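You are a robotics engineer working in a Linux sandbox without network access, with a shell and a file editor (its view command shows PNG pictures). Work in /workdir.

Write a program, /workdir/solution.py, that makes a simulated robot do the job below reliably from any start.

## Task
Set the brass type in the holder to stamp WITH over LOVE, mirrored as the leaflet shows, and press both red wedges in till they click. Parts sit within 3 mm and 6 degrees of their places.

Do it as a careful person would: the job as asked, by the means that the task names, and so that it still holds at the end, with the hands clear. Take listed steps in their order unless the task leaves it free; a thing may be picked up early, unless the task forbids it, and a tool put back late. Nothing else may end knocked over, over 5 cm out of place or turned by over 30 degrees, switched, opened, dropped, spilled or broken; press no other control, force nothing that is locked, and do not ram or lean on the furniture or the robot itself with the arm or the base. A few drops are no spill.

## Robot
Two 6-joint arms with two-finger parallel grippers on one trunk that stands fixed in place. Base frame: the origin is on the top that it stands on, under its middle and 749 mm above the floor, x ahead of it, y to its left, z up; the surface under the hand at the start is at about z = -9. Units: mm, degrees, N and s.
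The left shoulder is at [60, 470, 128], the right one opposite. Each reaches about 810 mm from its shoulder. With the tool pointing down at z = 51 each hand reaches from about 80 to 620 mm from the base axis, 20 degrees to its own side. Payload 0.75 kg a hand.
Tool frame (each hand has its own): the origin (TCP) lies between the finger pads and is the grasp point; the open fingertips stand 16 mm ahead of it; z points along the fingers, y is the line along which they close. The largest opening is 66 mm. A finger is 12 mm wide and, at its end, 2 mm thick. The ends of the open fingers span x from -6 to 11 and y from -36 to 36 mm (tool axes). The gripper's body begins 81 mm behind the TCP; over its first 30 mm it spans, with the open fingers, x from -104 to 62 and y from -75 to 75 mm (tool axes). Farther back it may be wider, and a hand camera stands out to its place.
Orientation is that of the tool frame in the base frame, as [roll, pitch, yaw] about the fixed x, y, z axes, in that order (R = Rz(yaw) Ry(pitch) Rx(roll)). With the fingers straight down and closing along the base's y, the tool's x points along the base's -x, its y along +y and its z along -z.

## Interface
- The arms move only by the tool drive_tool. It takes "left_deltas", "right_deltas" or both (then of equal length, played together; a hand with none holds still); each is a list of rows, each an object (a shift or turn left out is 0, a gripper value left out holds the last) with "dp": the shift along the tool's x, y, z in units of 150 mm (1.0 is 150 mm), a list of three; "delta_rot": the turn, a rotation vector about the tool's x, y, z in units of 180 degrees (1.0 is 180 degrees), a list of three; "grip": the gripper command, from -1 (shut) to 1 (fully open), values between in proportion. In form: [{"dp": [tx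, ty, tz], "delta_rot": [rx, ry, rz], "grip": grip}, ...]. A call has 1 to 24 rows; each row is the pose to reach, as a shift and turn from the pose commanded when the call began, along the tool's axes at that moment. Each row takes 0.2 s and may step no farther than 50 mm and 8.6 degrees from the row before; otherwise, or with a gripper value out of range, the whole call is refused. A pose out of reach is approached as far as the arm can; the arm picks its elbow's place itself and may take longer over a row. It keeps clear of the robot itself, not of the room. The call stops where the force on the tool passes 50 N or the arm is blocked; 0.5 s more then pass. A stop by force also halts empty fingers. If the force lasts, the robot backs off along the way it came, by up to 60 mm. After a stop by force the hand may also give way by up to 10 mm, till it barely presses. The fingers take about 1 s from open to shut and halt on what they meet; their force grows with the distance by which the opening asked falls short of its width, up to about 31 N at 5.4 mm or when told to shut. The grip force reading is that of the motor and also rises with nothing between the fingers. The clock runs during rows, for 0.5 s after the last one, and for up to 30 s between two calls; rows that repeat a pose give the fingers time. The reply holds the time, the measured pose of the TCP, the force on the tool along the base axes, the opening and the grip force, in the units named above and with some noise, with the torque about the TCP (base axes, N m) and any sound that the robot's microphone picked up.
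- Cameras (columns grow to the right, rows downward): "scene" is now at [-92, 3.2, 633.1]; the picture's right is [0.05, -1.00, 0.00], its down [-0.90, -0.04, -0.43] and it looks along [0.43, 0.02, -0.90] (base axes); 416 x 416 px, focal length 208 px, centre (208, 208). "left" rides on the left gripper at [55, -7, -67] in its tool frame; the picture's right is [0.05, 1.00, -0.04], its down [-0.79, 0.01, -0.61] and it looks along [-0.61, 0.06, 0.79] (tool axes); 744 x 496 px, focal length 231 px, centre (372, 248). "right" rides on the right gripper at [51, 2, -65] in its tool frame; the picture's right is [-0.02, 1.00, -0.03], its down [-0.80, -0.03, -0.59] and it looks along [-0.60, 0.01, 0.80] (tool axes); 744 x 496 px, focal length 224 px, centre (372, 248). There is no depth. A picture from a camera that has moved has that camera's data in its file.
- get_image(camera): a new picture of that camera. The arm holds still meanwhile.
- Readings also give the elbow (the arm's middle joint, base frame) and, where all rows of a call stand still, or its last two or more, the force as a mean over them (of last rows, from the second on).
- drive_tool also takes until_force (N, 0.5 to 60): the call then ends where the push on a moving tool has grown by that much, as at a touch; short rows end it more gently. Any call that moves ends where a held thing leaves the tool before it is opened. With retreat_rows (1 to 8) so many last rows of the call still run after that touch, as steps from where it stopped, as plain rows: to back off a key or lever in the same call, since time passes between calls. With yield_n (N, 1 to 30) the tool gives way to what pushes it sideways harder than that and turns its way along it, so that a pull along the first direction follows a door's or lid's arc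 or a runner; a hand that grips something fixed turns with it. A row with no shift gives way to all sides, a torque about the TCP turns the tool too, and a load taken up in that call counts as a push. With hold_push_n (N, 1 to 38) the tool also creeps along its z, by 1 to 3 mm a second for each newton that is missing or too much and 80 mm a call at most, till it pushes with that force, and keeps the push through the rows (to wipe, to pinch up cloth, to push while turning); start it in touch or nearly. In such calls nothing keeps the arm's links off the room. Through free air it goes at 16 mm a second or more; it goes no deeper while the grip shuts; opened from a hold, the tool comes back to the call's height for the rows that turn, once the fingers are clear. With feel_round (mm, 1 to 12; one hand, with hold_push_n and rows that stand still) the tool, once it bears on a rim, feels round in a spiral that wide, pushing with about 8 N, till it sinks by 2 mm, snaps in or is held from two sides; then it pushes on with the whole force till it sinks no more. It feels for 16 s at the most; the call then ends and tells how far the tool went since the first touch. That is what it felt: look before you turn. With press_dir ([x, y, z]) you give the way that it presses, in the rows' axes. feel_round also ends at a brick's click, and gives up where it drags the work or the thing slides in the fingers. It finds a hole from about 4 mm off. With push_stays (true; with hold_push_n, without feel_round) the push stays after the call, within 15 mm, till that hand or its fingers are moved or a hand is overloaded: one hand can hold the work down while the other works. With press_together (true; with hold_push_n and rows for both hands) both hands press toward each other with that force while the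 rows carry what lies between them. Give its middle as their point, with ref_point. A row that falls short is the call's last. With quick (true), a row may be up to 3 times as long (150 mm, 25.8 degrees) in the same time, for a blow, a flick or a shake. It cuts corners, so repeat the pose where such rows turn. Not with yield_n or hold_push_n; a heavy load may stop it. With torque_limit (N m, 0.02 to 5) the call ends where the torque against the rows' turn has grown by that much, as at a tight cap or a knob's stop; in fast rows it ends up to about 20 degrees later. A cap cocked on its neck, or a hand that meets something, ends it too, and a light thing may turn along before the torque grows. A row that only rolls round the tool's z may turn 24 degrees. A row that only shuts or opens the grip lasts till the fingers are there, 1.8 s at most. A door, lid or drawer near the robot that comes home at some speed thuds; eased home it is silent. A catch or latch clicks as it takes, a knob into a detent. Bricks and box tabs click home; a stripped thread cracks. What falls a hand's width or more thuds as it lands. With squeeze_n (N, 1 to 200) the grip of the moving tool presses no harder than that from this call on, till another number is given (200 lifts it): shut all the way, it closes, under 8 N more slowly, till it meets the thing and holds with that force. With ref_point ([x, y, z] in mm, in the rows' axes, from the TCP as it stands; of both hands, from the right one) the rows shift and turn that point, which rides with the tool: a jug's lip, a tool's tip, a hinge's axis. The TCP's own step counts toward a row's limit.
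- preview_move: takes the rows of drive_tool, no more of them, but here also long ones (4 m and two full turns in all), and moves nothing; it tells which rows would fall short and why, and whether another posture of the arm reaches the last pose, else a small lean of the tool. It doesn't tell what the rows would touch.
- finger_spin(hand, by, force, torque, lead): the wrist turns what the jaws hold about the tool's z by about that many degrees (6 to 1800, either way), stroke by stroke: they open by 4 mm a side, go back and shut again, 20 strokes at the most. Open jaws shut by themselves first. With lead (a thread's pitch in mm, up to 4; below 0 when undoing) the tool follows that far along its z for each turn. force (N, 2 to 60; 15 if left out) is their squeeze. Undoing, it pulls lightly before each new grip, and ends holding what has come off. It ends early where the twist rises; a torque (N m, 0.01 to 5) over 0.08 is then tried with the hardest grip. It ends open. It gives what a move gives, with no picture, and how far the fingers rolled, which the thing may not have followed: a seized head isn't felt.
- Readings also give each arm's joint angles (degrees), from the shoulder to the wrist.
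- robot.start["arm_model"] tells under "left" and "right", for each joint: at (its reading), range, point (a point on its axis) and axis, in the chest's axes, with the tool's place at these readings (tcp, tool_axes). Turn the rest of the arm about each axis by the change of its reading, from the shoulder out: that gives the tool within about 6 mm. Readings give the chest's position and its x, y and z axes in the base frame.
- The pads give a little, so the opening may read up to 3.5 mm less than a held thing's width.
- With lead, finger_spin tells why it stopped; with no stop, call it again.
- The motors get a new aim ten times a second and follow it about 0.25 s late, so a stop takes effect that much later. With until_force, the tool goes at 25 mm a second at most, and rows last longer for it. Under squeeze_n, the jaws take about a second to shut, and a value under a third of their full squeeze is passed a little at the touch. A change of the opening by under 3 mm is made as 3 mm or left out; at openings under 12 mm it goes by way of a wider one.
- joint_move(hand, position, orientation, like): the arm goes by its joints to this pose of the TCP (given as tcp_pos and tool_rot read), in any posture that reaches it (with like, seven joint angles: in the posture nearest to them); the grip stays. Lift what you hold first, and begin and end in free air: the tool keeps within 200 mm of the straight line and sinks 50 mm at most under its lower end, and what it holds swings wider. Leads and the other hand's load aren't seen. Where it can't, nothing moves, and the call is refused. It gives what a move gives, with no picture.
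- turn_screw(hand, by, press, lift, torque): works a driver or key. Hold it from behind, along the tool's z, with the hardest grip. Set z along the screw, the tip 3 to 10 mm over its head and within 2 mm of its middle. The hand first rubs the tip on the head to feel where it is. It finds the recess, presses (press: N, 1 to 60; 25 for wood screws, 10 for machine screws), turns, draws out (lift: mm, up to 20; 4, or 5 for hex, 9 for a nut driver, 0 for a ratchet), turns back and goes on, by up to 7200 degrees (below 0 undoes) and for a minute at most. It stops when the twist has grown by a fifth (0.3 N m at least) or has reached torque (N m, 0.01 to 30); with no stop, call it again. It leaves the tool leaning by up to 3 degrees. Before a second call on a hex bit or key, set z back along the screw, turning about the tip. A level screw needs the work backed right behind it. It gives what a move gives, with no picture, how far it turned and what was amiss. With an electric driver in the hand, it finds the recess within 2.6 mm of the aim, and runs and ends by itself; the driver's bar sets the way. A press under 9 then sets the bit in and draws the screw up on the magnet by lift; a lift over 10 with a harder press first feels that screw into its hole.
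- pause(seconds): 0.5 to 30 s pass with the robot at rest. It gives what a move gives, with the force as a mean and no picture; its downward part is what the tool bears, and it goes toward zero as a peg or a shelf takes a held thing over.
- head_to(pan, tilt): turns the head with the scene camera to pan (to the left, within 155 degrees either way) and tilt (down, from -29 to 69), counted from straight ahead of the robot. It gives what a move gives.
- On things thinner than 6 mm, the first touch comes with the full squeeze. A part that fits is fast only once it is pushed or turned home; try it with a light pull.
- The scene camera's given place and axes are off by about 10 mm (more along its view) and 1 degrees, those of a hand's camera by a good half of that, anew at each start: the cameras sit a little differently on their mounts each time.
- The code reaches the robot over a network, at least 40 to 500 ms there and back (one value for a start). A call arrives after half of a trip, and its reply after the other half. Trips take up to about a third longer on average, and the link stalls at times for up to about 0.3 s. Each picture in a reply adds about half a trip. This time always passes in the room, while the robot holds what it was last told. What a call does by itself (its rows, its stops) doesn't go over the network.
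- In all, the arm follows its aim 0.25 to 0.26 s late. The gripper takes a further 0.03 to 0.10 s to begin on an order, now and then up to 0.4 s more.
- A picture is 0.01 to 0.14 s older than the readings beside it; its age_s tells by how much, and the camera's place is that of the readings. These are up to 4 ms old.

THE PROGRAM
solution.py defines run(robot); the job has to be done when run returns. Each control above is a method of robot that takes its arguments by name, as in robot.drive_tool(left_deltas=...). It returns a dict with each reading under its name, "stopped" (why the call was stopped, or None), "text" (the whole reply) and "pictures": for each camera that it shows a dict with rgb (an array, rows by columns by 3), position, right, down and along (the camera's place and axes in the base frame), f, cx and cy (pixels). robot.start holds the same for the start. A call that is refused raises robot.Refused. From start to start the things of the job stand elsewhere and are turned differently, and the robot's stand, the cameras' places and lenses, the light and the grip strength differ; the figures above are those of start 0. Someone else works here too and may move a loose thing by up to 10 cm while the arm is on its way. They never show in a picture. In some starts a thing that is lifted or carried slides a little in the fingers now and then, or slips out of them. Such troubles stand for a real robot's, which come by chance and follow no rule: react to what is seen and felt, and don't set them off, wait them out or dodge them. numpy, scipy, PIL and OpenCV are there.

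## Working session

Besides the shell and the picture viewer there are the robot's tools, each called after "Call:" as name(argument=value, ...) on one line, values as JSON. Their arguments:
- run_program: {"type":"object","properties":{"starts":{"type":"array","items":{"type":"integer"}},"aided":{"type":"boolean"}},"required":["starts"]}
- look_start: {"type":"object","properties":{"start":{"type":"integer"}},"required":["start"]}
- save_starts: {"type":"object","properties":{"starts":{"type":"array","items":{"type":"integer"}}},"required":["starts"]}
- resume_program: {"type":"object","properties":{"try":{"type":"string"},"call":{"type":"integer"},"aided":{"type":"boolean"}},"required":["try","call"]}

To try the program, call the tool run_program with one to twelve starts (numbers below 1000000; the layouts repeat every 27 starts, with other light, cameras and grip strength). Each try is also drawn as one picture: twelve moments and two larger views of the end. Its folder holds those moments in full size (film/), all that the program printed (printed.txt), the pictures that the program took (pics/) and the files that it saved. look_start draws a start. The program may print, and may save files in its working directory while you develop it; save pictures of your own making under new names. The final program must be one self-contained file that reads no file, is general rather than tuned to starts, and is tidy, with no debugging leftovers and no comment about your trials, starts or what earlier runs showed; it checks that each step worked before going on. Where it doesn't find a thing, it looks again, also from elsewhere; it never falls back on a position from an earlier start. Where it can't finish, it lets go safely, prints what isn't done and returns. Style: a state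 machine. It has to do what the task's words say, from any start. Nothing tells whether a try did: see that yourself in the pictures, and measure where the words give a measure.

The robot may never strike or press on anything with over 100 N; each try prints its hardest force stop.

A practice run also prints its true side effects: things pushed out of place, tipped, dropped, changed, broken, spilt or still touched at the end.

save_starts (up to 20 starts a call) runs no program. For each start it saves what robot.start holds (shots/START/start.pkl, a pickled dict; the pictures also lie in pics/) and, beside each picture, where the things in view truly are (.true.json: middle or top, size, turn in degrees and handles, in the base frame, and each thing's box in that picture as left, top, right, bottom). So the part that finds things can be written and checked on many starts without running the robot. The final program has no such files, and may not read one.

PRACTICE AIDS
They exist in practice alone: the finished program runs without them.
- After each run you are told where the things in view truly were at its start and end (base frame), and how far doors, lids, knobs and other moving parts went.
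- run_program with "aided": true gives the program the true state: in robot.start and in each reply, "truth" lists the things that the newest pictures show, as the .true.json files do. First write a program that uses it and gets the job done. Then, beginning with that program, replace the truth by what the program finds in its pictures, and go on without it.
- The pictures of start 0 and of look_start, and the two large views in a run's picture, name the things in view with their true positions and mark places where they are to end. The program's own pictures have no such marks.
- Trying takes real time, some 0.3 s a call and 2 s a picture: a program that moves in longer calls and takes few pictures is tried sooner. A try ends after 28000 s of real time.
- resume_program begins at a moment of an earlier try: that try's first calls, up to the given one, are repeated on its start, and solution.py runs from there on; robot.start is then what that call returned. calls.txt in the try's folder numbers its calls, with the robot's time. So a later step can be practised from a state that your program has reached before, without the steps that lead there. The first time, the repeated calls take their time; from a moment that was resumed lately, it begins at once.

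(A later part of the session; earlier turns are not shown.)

Call:
run_program(starts=[251,252,253,254,255,257,258,259,260])

```text
start 251: the program ran to its end; ended at 616 s after 348 calls; force stops 0; side effects: none; picture: runs/046_start251/film.png
truly, at the start (base frame, mm): letter w type middle [255.0, 245.0, 12.0], turned 119.0 degrees; letter i type middle [304.0, -259.0, 12.0], turned 46.0 degrees; letter t type middle [254.0, -131.0, 12.0], turned -98.0 degrees; letter h type middle [206.0, 168.0, 12.0], turned -88.0 degrees; letter l type middle [227.0, -231.0, 12.0], turned 26.0 degrees; letter o type middle [206.0, 314.0, 12.0], turned 95.0 degrees; letter v type middle [207.0, -296.0, 12.0], turned 166.0 degrees; letter e type middle [288.0, -329.0, 12.0], turned -80.0 degrees; locking wedge middle [375.0, -34.0, 3.0], turned 174.0 degrees; locking wedge middle [283.0, 337.0, 11.0], turned 64.0 degrees; type setting leaflet middle [551.0, 27.0, 131.0], turned -96.0 degrees; letter n type middle [288.0, 189.0, 11.0], turned -82.0 degrees; wooden type tray middle [283.0, -229.0, -1.0], turned -102.0 degrees; letter f type middle [340.0, -166.0, 12.0], turned -102.0 degrees; glue bottle middle [463.0, -445.0, 81.0], turned 137.0 degrees; framed proof middle [501.0, -335.0, 43.0], turned -61.0 degrees
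truly, at the end (base frame, mm): letter w type middle [311.0, -28.0, 19.0], turned -97.0 degrees; letter i type middle [313.0, -6.0, 19.0], turned 83.0 degrees; letter t type middle [315.0, 10.0, 19.0], turned -97.0 degrees; letter h type middle [318.0, 33.0, 19.0], turned -97.0 degrees; letter l type middle [260.0, -28.0, 19.0], turned -97.0 degrees; letter o type middle [263.0, -6.0, 19.0], turned -97.0 degrees; letter v type middle [265.0, 19.0, 19.0], turned -97.0 degrees; letter e type middle [269.0, 41.0, 19.0], turned -97.0 degrees; locking wedge middle [271.0, 60.0, 19.0], turned 83.0 degrees; locking wedge middle [320.0, 54.0, 19.0], turned 83.0 degrees; glue remover bottle middle [445.0, 456.0, 107.0], turned -31.0 degrees; glue bottle middle [463.0, -445.0, 81.0], turned 137.0 degrees; wooden type tray middle [236.0, 256.0, -1.0], turned -82.0 degrees; letter a type middle [194.0, 251.0, 12.0], turned -82.0 degrees; framed proof middle [501.0, -335.0, 43.0], turned -61.0 degrees; wooden type tray middle [283.0, -229.0, -1.0], turned -102.0 degrees

start 252: the program ran to its end; ended at 687 s after 365 calls; force stops 0; side effects: none; picture: runs/046_start252/film.png
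truly, at the start (base frame, mm): letter w type middle [426.0, 351.0, 9.0], turned -172.0 degrees; letter i type middle [266.0, -262.0, 9.0], turned 131.0 degrees; letter t type middle [333.0, 259.0, 9.0], turned -137.0 degrees; letter h type middle [367.0, 450.0, 9.0], turned -14.0 degrees; letter l type middle [268.0, -317.0, 9.0], turned -179.0 degrees; letter o type middle [182.0, -309.0, 9.0], turned 18.0 degrees; letter v type middle [185.0, -179.0, 9.0], turned -56.0 degrees; letter e type middle [169.0, -260.0, 9.0], turned 167.0 degrees; locking wedge middle [149.0, 192.0, 1.0], turned -56.0 degrees; locking wedge middle [447.0, 421.0, 8.0], turned -39.0 degrees; letter f type middle [282.0, -163.0, 10.0], turned -92.0 degrees; wooden type tray middle [233.0, -242.0, -2.0], turned -92.0 degrees; letter a type middle [363.0, 352.0, 9.0], turned -95.0 degrees; letter n type middle [448.0, 264.0, 10.0], turned -95.0 degrees; wooden type tray middle [409.0, 348.0, -2.0], turned -95.0 degrees; type setting leaflet middle [607.0, 65.0, 127.0], turned -94.0 degrees
truly, at the end (base frame, mm): letter w type middle [370.0, 11.0, 15.0], turned -95.0 degrees; letter i type middle [371.0, 31.0, 15.0], turned -95.0 degrees; letter t type middle [373.0, 46.0, 15.0], turned -95.0 degrees; letter h type middle [375.0, 66.0, 15.0], turned -95.0 degrees; letter l type middle [324.0, 10.0, 15.0], turned -95.0 degrees; letter o type middle [326.0, 29.0, 15.0], turned -95.0 degrees; letter v type middle [328.0, 52.0, 15.0], turned -95.0 degrees; letter e type middle [330.0, 72.0, 15.0], turned -94.0 degrees; locking wedge middle [331.0, 89.0, 15.0], turned 85.0 degrees; locking wedge middle [376.0, 85.0, 15.0], turned -94.0 degrees; letter a type middle [363.0, 352.0, 9.0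], turned -95.0 degrees; wooden type tray middle [409.0, 348.0, -2.0], turned -95.0 degrees; wooden type tray middle [233.0, -242.0, -2.0], turned -92.0 degrees; letter n type middle [448.0, 264.0, 10.0], turned -95.0 degrees; letter f type middle [282.0, -163.0, 10.0], turned -92.0 degrees

start 253: the program ran to its end; ended at 826 s after 403 calls; force stops 0; side effects: none; picture: runs/046_start253/film.png
truly, at the start (base frame, mm): letter w type middle [326.0, 386.0, 15.0], turned 146.0 degrees; letter t type middle [259.0, 421.0, 15.0], turned -105.0 degrees; letter h type middle [201.0, -133.0, 15.0], turned -2.0 degrees; letter l type middle [303.0, 445.0, 15.0], turned 140.0 degrees; letter o type middle [255.0, 306.0, 15.0], turned 107.0 degrees; letter v type middle [186.0, -280.0, 15.0], turned 109.0 degrees; letter e type middle [210.0, -221.0, 15.0], turned 84.0 degrees; locking wedge middle [155.0, 171.0, 6.0], turned -62.0 degrees; locking wedge middle [301.0, -292.0, 14.0], turned 109.0 degrees; glue remover bottle middle [442.0, -292.0, 111.0], turned -43.0 degrees; glue bottle middle [463.0, 375.0, 85.0], turned -13.0 degrees; letter a type middle [248.0, 372.0, 14.0], turned -88.0 degrees; letter n type middle [335.0, 302.0, 15.0], turned -88.0 degrees; wooden type tray middle [290.0, 373.0, 3.0], turned -88.0 degrees; framed proof middle [596.0, -240.0, 46.0], turned -93.0 degrees; wooden type tray middle [250.0, -210.0, 3.0], turned -90.0 degrees
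truly, at the end (base frame, mm): letter w type middle [347.0, 64.0, 22.0], turned -84.0 degrees; letter i type middle [345.0, 86.0, 22.0], turned 96.0 degrees; letter t type middle [344.0, 102.0, 22.0], turned -84.0 degrees; letter h type middle [342.0, 124.0, 22.0], turned 96.0 degrees; letter l type middle [299.0, 54.0, 22.0], turned -84.0 degrees; letter o type middle [297.0, 75.0, 22.0], turned 96.0 degrees; letter v type middle [294.0, 99.0, 22.0], turned -84.0 degrees; letter e type middle [292.0, 121.0, 22.0], turned -85.0 degrees; locking wedge middle [291.0, 140.0, 22.0], turned 96.0 degrees; locking wedge middle [339.0, 144.0, 22.0], turned -84.0 degrees; glue bottle middle [463.0, 375.0, 85.0], turned -13.0 degrees; letter a type middle [249.0, 372.0, 14.0], turned -88.0 degrees; wooden type tray middle [290.0, 373.0, 3.0], turned -88.0 degrees; glue remover bottle middle [442.0, -292.0, 111.0], turned -43.0 degrees; letter n type middle [335.0, 302.0, 15.0], turned -88.0 degrees; wooden type tray middle [250.0, -210.0, 3.0], turned -90.0 degrees
PICK: the I is no longer where it was

start 254: the program ran to its end; ended at 662 s after 342 calls; force stops 0; side effects: none; picture: runs/046_start254/film.png
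truly, at the start (base frame, mm): letter w type middle [375.0, 338.0, 7.0], turned 39.0 degrees; letter i type middle [313.0, -225.0, 7.0], turned 4.0 degrees; letter t type middle [352.0, 417.0, 7.0], turned 69.0 degrees; letter h type middle [230.0, -140.0, 7.0], turned 2.0 degrees; letter l type middle [288.0, 265.0, 7.0], turned 127.0 degrees; letter o type middle [252.0, 409.0, 7.0], turned -72.0 degrees; letter v type middle [235.0, -256.0, 7.0], turned 168.0 degrees; letter e type middle [240.0, -194.0, 7.0], turned -108.0 degrees; locking wedge middle [501.0, 127.0, -1.0], turned 73.0 degrees; locking wedge middle [315.0, -285.0, 6.0], turned -65.0 degrees; letter a type middle [279.0, 337.0, 7.0], turned -76.0 degrees; framed proof middle [620.0, -402.0, 37.0], turned -84.0 degrees; letter n type middle [384.0, 289.0, 7.0], turned -76.0 degrees; wooden type tray middle [323.0, 348.0, -5.0], turned -76.0 degrees; wooden type tray middle [275.0, -201.0, -5.0], turned -92.0 degrees; letter f type middle [323.0, -131.0, 6.0], turned -92.0 degrees
truly, at the end (base frame, mm): letter w type middle [386.0, -3.0, 15.0], turned -96.0 degrees; letter i type middle [389.0, 19.0, 15.0], turned -96.0 degrees; letter t type middle [391.0, 36.0, 15.0], turned -96.0 degrees; letter h type middle [393.0, 58.0, 15.0], turned -96.0 degrees; letter l type middle [336.0, -4.0, 15.0], turned -96.0 degrees; letter o type middle [338.0, 18.0, 15.0], turned -96.0 degrees; letter v type middle [340.0, 44.0, 15.0], turned -96.0 degrees; letter e type middle [343.0, 67.0, 15.0], turned -96.0 degrees; locking wedge middle [345.0, 85.0, 14.0], turned 83.0 degrees; locking wedge middle [396.0, 80.0, 14.0], turned -94.0 degrees; letter a type middle [279.0, 337.0, 7.0], turned -76.0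 degrees; wooden type tray middle [323.0, 348.0, -5.0], turned -76.0 degrees; letter n type middle [384.0, 289.0, 7.0], turned -76.0 degrees; wooden type tray middle [275.0, -201.0, -5.0], turned -92.0 degrees; letter f type middle [323.0, -131.0, 6.0], turned -92.0 degrees; framed proof middle [620.0, -402.0, 37.0], turned -84.0 degrees

start 255: the program ran to its end; ended at 764 s after 402 calls; force stops 0; side effects: none; picture: runs/046_start255/film.png
truly, at the start (base frame, mm): letter w type middle [327.0, 328.0, 11.0], turned -69.0 degrees; letter i type middle [364.0, -249.0, 11.0], turned -164.0 degrees; letter t type middle [378.0, -320.0, 11.0], turned -78.0 degrees; letter h type middle [223.0, 411.0, 11.0], turned 156.0 degrees; letter l type middle [337.0, 420.0, 11.0], turned 23.0 degrees; letter o type middle [329.0, -329.0, 11.0], turned -113.0 degrees; letter v type middle [295.0, -179.0, 11.0], turned 102.0 degrees; letter e type middle [258.0, 273.0, 11.0], turned -80.0 degrees; locking wedge middle [156.0, 24.0, 2.0], turned -9.0 degrees; locking wedge middle [286.0, -257.0, 10.0], turned -105.0 degrees; letter n type middle [321.0, 272.0, 11.0], turned -88.0 degrees; letter f type middle [372.0, -159.0, 10.0], turned -84.0 degrees; glue bottle middle [207.0, 154.0, 80.0], turned 67.0 degrees; wooden type tray middle [276.0, 349.0, -1.0], turned -88.0 degrees; wooden type tray middle [338.0, -241.0, -1.0], turned -84.0 degrees; letter a type middle [235.0, 347.0, 11.0], turned -88.0 degrees
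truly, at the end (base frame, mm): letter w type middle [381.0, 14.0, 17.0], turned -84.0 degrees; letter i type middle [379.0, 34.0, 17.0], turned -84.0 degrees; letter t type middle [377.0, 50.0, 17.0], turned -84.0 degrees; letter h type middle [375.0, 70.0, 17.0], turned 96.0 degrees; letter l type middle [336.0, 4.0, 17.0], turned -84.0 degrees; letter o type middle [333.0, 24.0, 17.0], turned 96.0 degrees; letter v type middle [330.0, 47.0, 17.0], turned -84.0 degrees; letter e type middle [328.0, 68.0, 17.0], turned -84.0 degrees; locking wedge middle [327.0, 85.0, 16.0], turned -84.0 degrees; locking wedge middle [373.0, 90.0, 16.0], turned -83.0 degrees; letter a type middle [235.0, 347.0, 11.0], turned -88.0 degrees; wooden type tray middle [276.0, 349.0, -1.0], turned -88.0 degrees; letter n type middle [321.0, 272.0, 11.0], turned -88.0 degrees; wooden type tray middle [338.0, -241.0, -1.0], turned -84.0 degrees; glue bottle middle [207.0, 154.0, 80.0], turned 67.0 degrees; letter f type middle [372.0, -159.0, 10.0], turned -84.0 degrees

start 257: the program ran to its end; ended at 767 s after 375 calls; force stops 0; side effects: none; picture: runs/046_start257/film.png
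truly, at the start (base frame, mm): letter w type middle [340.0, 358.0, 14.0], turned -16.0 degrees; letter i type middle [344.0, -267.0, 14.0], turned -177.0 degrees; letter t type middle [303.0, 401.0, 14.0], turned -157.0 degrees; letter h type middle [294.0, -329.0, 14.0], turned -116.0 degrees; letter l type middle [273.0, -288.0, 14.0], turned -69.0 degrees; letter o type middle [263.0, -179.0, 14.0], turned 174.0 degrees; letter v type middle [227.0, 379.0, 14.0], turned 145.0 degrees; letter e type middle [278.0, 235.0, 14.0], turned -166.0 degrees; locking wedge middle [376.0, 25.0, 6.0], turned -83.0 degrees; locking wedge middle [380.0, -304.0, 13.0], turned -150.0 degrees; glue bottle middle [153.0, 205.0, 84.0], turned -128.0 degrees; wooden type tray middle [315.0, -262.0, 2.0], turned -72.0 degrees; framed proof middle [593.0, -324.0, 46.0], turned -117.0 degrees; letter a type middle [262.0, 318.0, 14.0], turned -76.0 degrees; letter n type middle [362.0, 264.0, 15.0], turned -76.0 degrees; wooden type tray middle [303.0, 328.0, 2.0], turned -76.0 degrees
truly, at the end (base frame, mm): letter w type middle [326.0, 14.0, 22.0], turned -87.0 degrees; letter i type middle [324.0, 35.0, 22.0], turned 93.0 degrees; letter t type middle [324.0, 52.0, 22.0], turned -87.0 degrees; letter h type middle [323.0, 73.0, 22.0], turned 93.0 degrees; letter l type middle [277.0, 7.0, 22.0], turned -87.0 degrees; letter o type middle [276.0, 27.0, 22.0], turned -87.0 degrees; letter v type middle [276.0, 52.0, 22.0], turned -87.0 degrees; letter e type middle [274.0, 74.0, 22.0], turned -87.0 degrees; locking wedge middle [273.0, 92.0, 21.0], turned -87.0 degrees; locking wedge middle [322.0, 94.0, 21.0], turned 93.0 degrees; glue bottle middle [405.0, 560.0, 84.0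], turned 78.0 degrees; letter a type middle [263.0, 318.0, 14.0], turned -76.0 degrees; glue remover bottle middle [515.0, 457.0, 110.0], turned -101.0 degrees; wooden type tray middle [303.0, 328.0, 2.0], turned -76.0 degrees; wooden type tray middle [315.0, -262.0, 2.0], turned -72.0 degrees; letter n type middle [362.0, 264.0, 15.0], turned -76.0 degrees

start 258: the program ran to its end; ended at 607 s after 329 calls; force stops 0; side effects: none; picture: runs/046_start258/film.png
truly, at the start (base frame, mm): letter w type middle [335.0, 303.0, 10.0], turned -154.0 degrees; letter i type middle [378.0, -285.0, 10.0], turned 148.0 degrees; letter t type middle [283.0, -191.0, 10.0], turned -24.0 degrees; letter h type middle [262.0, 365.0, 10.0], turned 134.0 degrees; letter l type middle [324.0, 346.0, 10.0], turned -51.0 degrees; letter o type middle [260.0, 205.0, 10.0], turned -160.0 degrees; letter v type middle [290.0, -364.0, 10.0], turned 170.0 degrees; letter e type middle [299.0, -282.0, 10.0], turned -162.0 degrees; locking wedge middle [364.0, 17.0, 1.0], turned -157.0 degrees; locking wedge middle [367.0, -366.0, 9.0], turned 99.0 degrees; glue bottle middle [150.0, -220.0, 80.0], turned -131.0 degrees; letter n type middle [325.0, 214.0, 11.0], turned -95.0 degrees; letter a type middle [244.0, 294.0, 11.0], turned -95.0 degrees; letter f type middle [367.0, -206.0, 11.0], turned -88.0 degrees; wooden type tray middle [288.0, 291.0, -1.0], turned -95.0 degrees; wooden type tray middle [326.0, -281.0, -1.0], turned -88.0 degrees
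truly, at the end (base frame, mm): letter w type middle [316.0, -16.0, 16.0], turned -91.0 degrees; letter i type middle [317.0, 4.0, 16.0], turned 89.0 degrees; letter t type middle [316.0, 19.0, 16.0], turned -91.0 degrees; letter h type middle [317.0, 40.0, 16.0], turned 89.0 degrees; letter l type middle [271.0, -20.0, 16.0], turned -91.0 degrees; letter o type middle [271.0, 0.0, 16.0], turned 89.0 degrees; letter v type middle [271.0, 22.0, 16.0], turned -91.0 degrees; letter e type middle [271.0, 43.0, 16.0], turned -91.0 degrees; locking wedge middle [272.0, 60.0, 15.0], turned 88.0 degrees; locking wedge middle [317.0, 59.0, 15.0], turned -92.0 degrees; letter a type middle [244.0, 294.0, 11.0], turned -95.0 degrees; wooden type tray middle [288.0, 291.0, -1.0], turned -95.0 degrees; wooden type tray middle [327.0, -281.0, -1.0], turned -88.0 degrees; glue bottle middle [150.0, -220.0, 80.0], turned -131.0 degrees; letter n type middle [325.0, 214.0, 11.0], turned -95.0 degrees; framed proof middle [517.0, -329.0, 44.0], turned -91.0 degrees

start 259: the program ran to its end; ended at 679 s after 361 calls; force stops 0; side effects: none; picture: runs/046_start259/film.png
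truly, at the start (base frame, mm): letter w type middle [345.0, 324.0, 10.0], turned 50.0 degrees; letter i type middle [321.0, -229.0, 10.0], turned 166.0 degrees; letter t type middle [234.0, 404.0, 10.0], turned 119.0 degrees; letter h type middle [217.0, -324.0, 10.0], turned -102.0 degrees; letter l type middle [350.0, 423.0, 10.0], turned 43.0 degrees; letter o type middle [253.0, 278.0, 10.0], turned 175.0 degrees; letter v type middle [211.0, -141.0, 10.0], turned 124.0 degrees; letter e type middle [229.0, -198.0, 10.0], turned -175.0 degrees; locking wedge middle [121.0, 71.0, 1.0], turned 177.0 degrees; locking wedge middle [330.0, -282.0, 10.0], turned 39.0 degrees; glue remover bottle middle [524.0, 478.0, 105.0], turned -22.0 degrees; letter f type middle [308.0, -139.0, 10.0], turned -85.0 degrees; letter n type middle [346.0, 271.0, 9.0], turned -84.0 degrees; wooden type tray middle [290.0, 346.0, -2.0], turned -84.0 degrees; type setting leaflet middle [548.0, 113.0, 131.0], turned -84.0 degrees; letter a type middle [244.0, 341.0, 11.0], turned -84.0 degrees
truly, at the end (base frame, mm): letter w type middle [314.0, 31.0, 18.0], turned -84.0 degrees; letter i type middle [312.0, 53.0, 18.0], turned 96.0 degrees; letter t type middle [311.0, 70.0, 18.0], turned -84.0 degrees; letter h type middle [308.0, 92.0, 18.0], turned 96.0 degrees; letter l type middle [266.0, 20.0, 18.0], turned -84.0 degrees; letter o type middle [263.0, 42.0, 18.0], turned -84.0 degrees; letter v type middle [260.0, 67.0, 18.0], turned -84.0 degrees; letter e type middle [258.0, 89.0, 18.0], turned -84.0 degrees; locking wedge middle [256.0, 108.0, 17.0], turned 96.0 degrees; locking wedge middle [306.0, 113.0, 17.0], turned -86.0 degrees; letter a type middle [244.0,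 341.0, 11.0], turned -84.0 degrees; wooden type tray middle [290.0, 346.0, -2.0], turned -84.0 degrees; glue remover bottle middle [524.0, 478.0, 105.0], turned -22.0 degrees; letter n type middle [346.0, 271.0, 9.0], turned -84.0 degrees; wooden type tray middle [268.0, -223.0, -2.0], turned -85.0 degrees; letter f type middle [308.0, -139.0, 10.0], turned -85.0 degrees
PICK: the left arm was stopped: stopped in row 8 (left hand): the held thing left the tool; the commanded pose is now the measured one
INSERT: the right arm was stopped: stopped in row 18 (right hand): the held thing left the tool; the commanded pose is now the measured one

start 260: the program ran to its end; ended at 635 s after 351 calls; force stops 0; side effects: none; picture: runs/046_start260/film.png
truly, at the start (base frame, mm): letter w type middle [295.0, 269.0, 13.0], turned 167.0 degrees; letter i type middle [325.0, -278.0, 13.0], turned -81.0 degrees; letter t type middle [163.0, 212.0, 13.0], turned 123.0 degrees; letter h type middle [254.0, -231.0, 13.0], turned -11.0 degrees; letter l type middle [250.0, -287.0, 13.0], turned 102.0 degrees; letter o type middle [209.0, 377.0, 13.0], turned -154.0 degrees; letter v type middle [239.0, -348.0, 13.0], turned 154.0 degrees; letter e type middle [306.0, -375.0, 13.0], turned 134.0 degrees; locking wedge middle [442.0, 202.0, 4.0], turned -21.0 degrees; locking wedge middle [320.0, 340.0, 12.0], turned -32.0 degrees; letter f type middle [340.0, -222.0, 12.0], turned -94.0 degrees; wooden type tray middle [289.0, -292.0, 0.0], turned -94.0 degrees; letter n type middle [265.0, 207.0, 12.0], turned -107.0 degrees; wooden type tray middle [242.0, 290.0, 0.0], turned -107.0 degrees; letter a type middle [198.0, 303.0, 12.0], turned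 -107.0 degrees; type setting leaflet middle [607.0, -12.0, 136.0], turned -91.0 degrees
truly, at the end (base frame, mm): letter w type middle [362.0, -49.0, 21.0], turned -91.0 degrees; letter i type middle [363.0, -27.0, 21.0], turned -91.0 degrees; letter t type middle [363.0, -9.0, 21.0], turned -91.0 degrees; letter h type middle [364.0, 14.0, 21.0], turned -91.0 degrees; letter l type middle [311.0, -54.0, 21.0], turned -91.0 degrees; letter o type middle [312.0, -31.0, 21.0], turned -91.0 degrees; letter v type middle [312.0, -6.0, 21.0], turned -91.0 degrees; letter e type middle [312.0, 17.0, 21.0], turned -91.0 degrees; locking wedge middle [313.0, 37.0, 20.0], turned 89.0 degrees; locking wedge middle [364.0, 36.0, 20.0], turned -91.0 degrees; glue bottle middle [389.0, 525.0, 82.0], turned -10.0 degrees; letter a type middle [198.0, 303.0, 12.0], turned -107.0 degrees; wooden type tray middle [289.0, -292.0, 0.0], turned -94.0 degrees; wooden type tray middle [242.0, 290.0, 0.0], turned -107.0 degrees; letter f type middle [340.0, -222.0, 12.0], turned -94.0 degrees; letter n type middle [265.0, 207.0, 12.0], turned -107.0 degrees
INSERT: the left arm was stopped: stopped in row 6 (left hand): the held thing left the tool; the commanded pose is now the measured one
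```

```bash
cd /workdir && md5sum solution.py /tmp/solution_045.py && wc -l solution.py && ls runs | tail -20 && ls runs/046_start260
```

```text
fcd63edf9c4e24d666c50248085e98bc  solution.py
fcd63edf9c4e24d666c50248085e98bc  /tmp/solution_045.py
2186 solution.py
044_start243
044_start244
045_start245
045_start246
045_start247
045_start248
045_start249
045_start250
045_start256
045_start283
045_start310
046_start251
046_start252
046_start253
046_start254
046_start255
046_start257
046_start258
046_start259
046_start260
calls.txt
film
film.png
pics
printed.txt
solution.py
```

View /workdir/runs/046_start260/film.png

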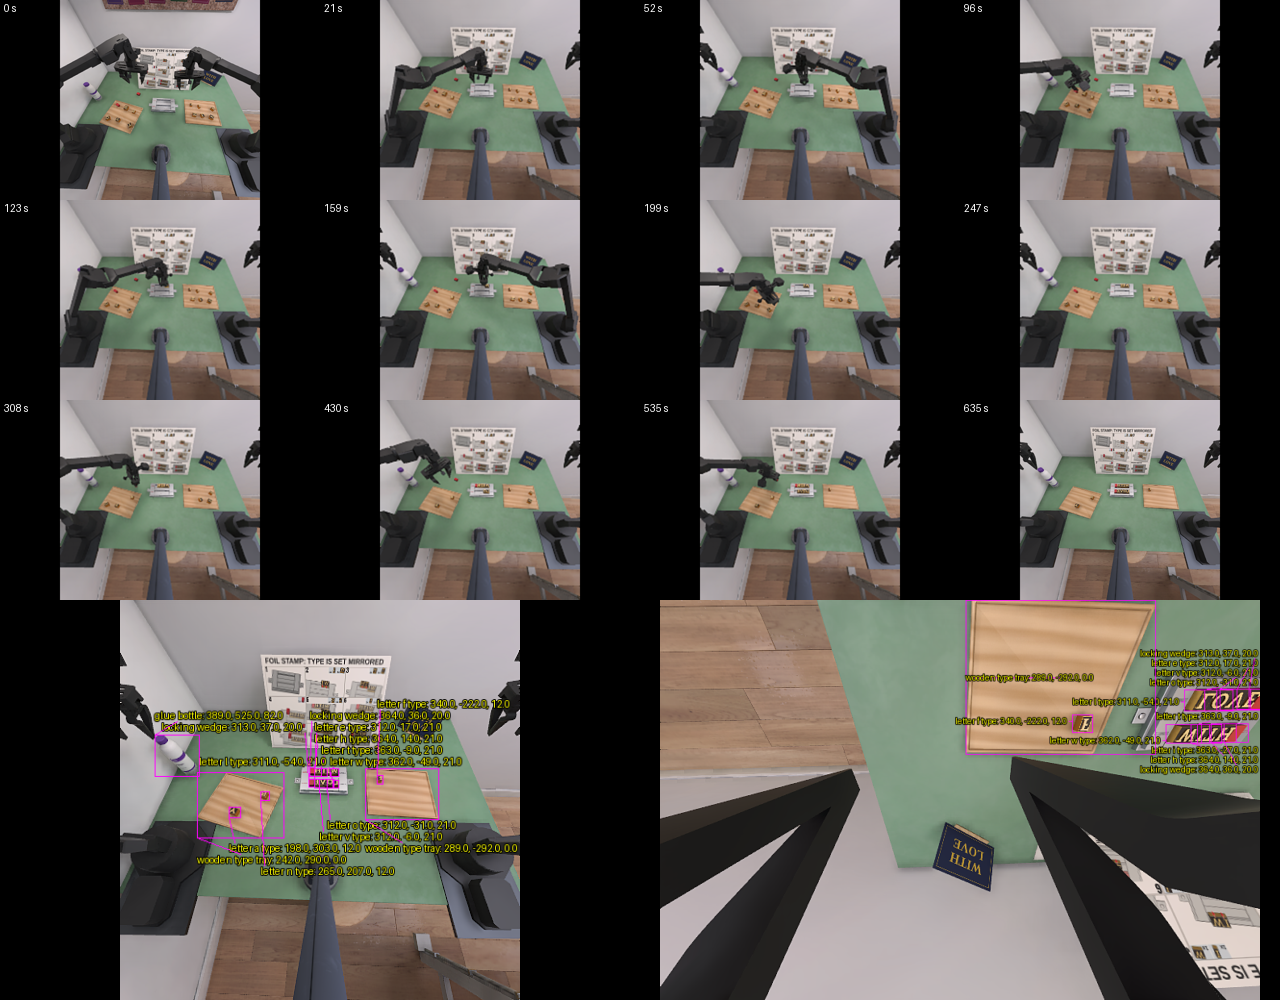

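```bash
cd /workdir && cat runs/046_start260/printed.txt | tail -30; ls runs/046_start260/film; ls runs/046_start260/pics | tail -8
```

```text
INSERT: the left arm was stopped: stopped in row 6 (left hand): the held thing left the tool; the commanded pose is now the measured one
00_0s.png
01_21s.png
02_52s.png
03_96s.png
04_123s.png
05_159s.png
06_199s.png
07_247s.png
08_308s.png
09_430s.png
10_535s.png
11_635s.png
381_left.json
381_left.png
384_left.json
384_left.png
394_left.json
394_left.png
396_left.json
396_left.png
```

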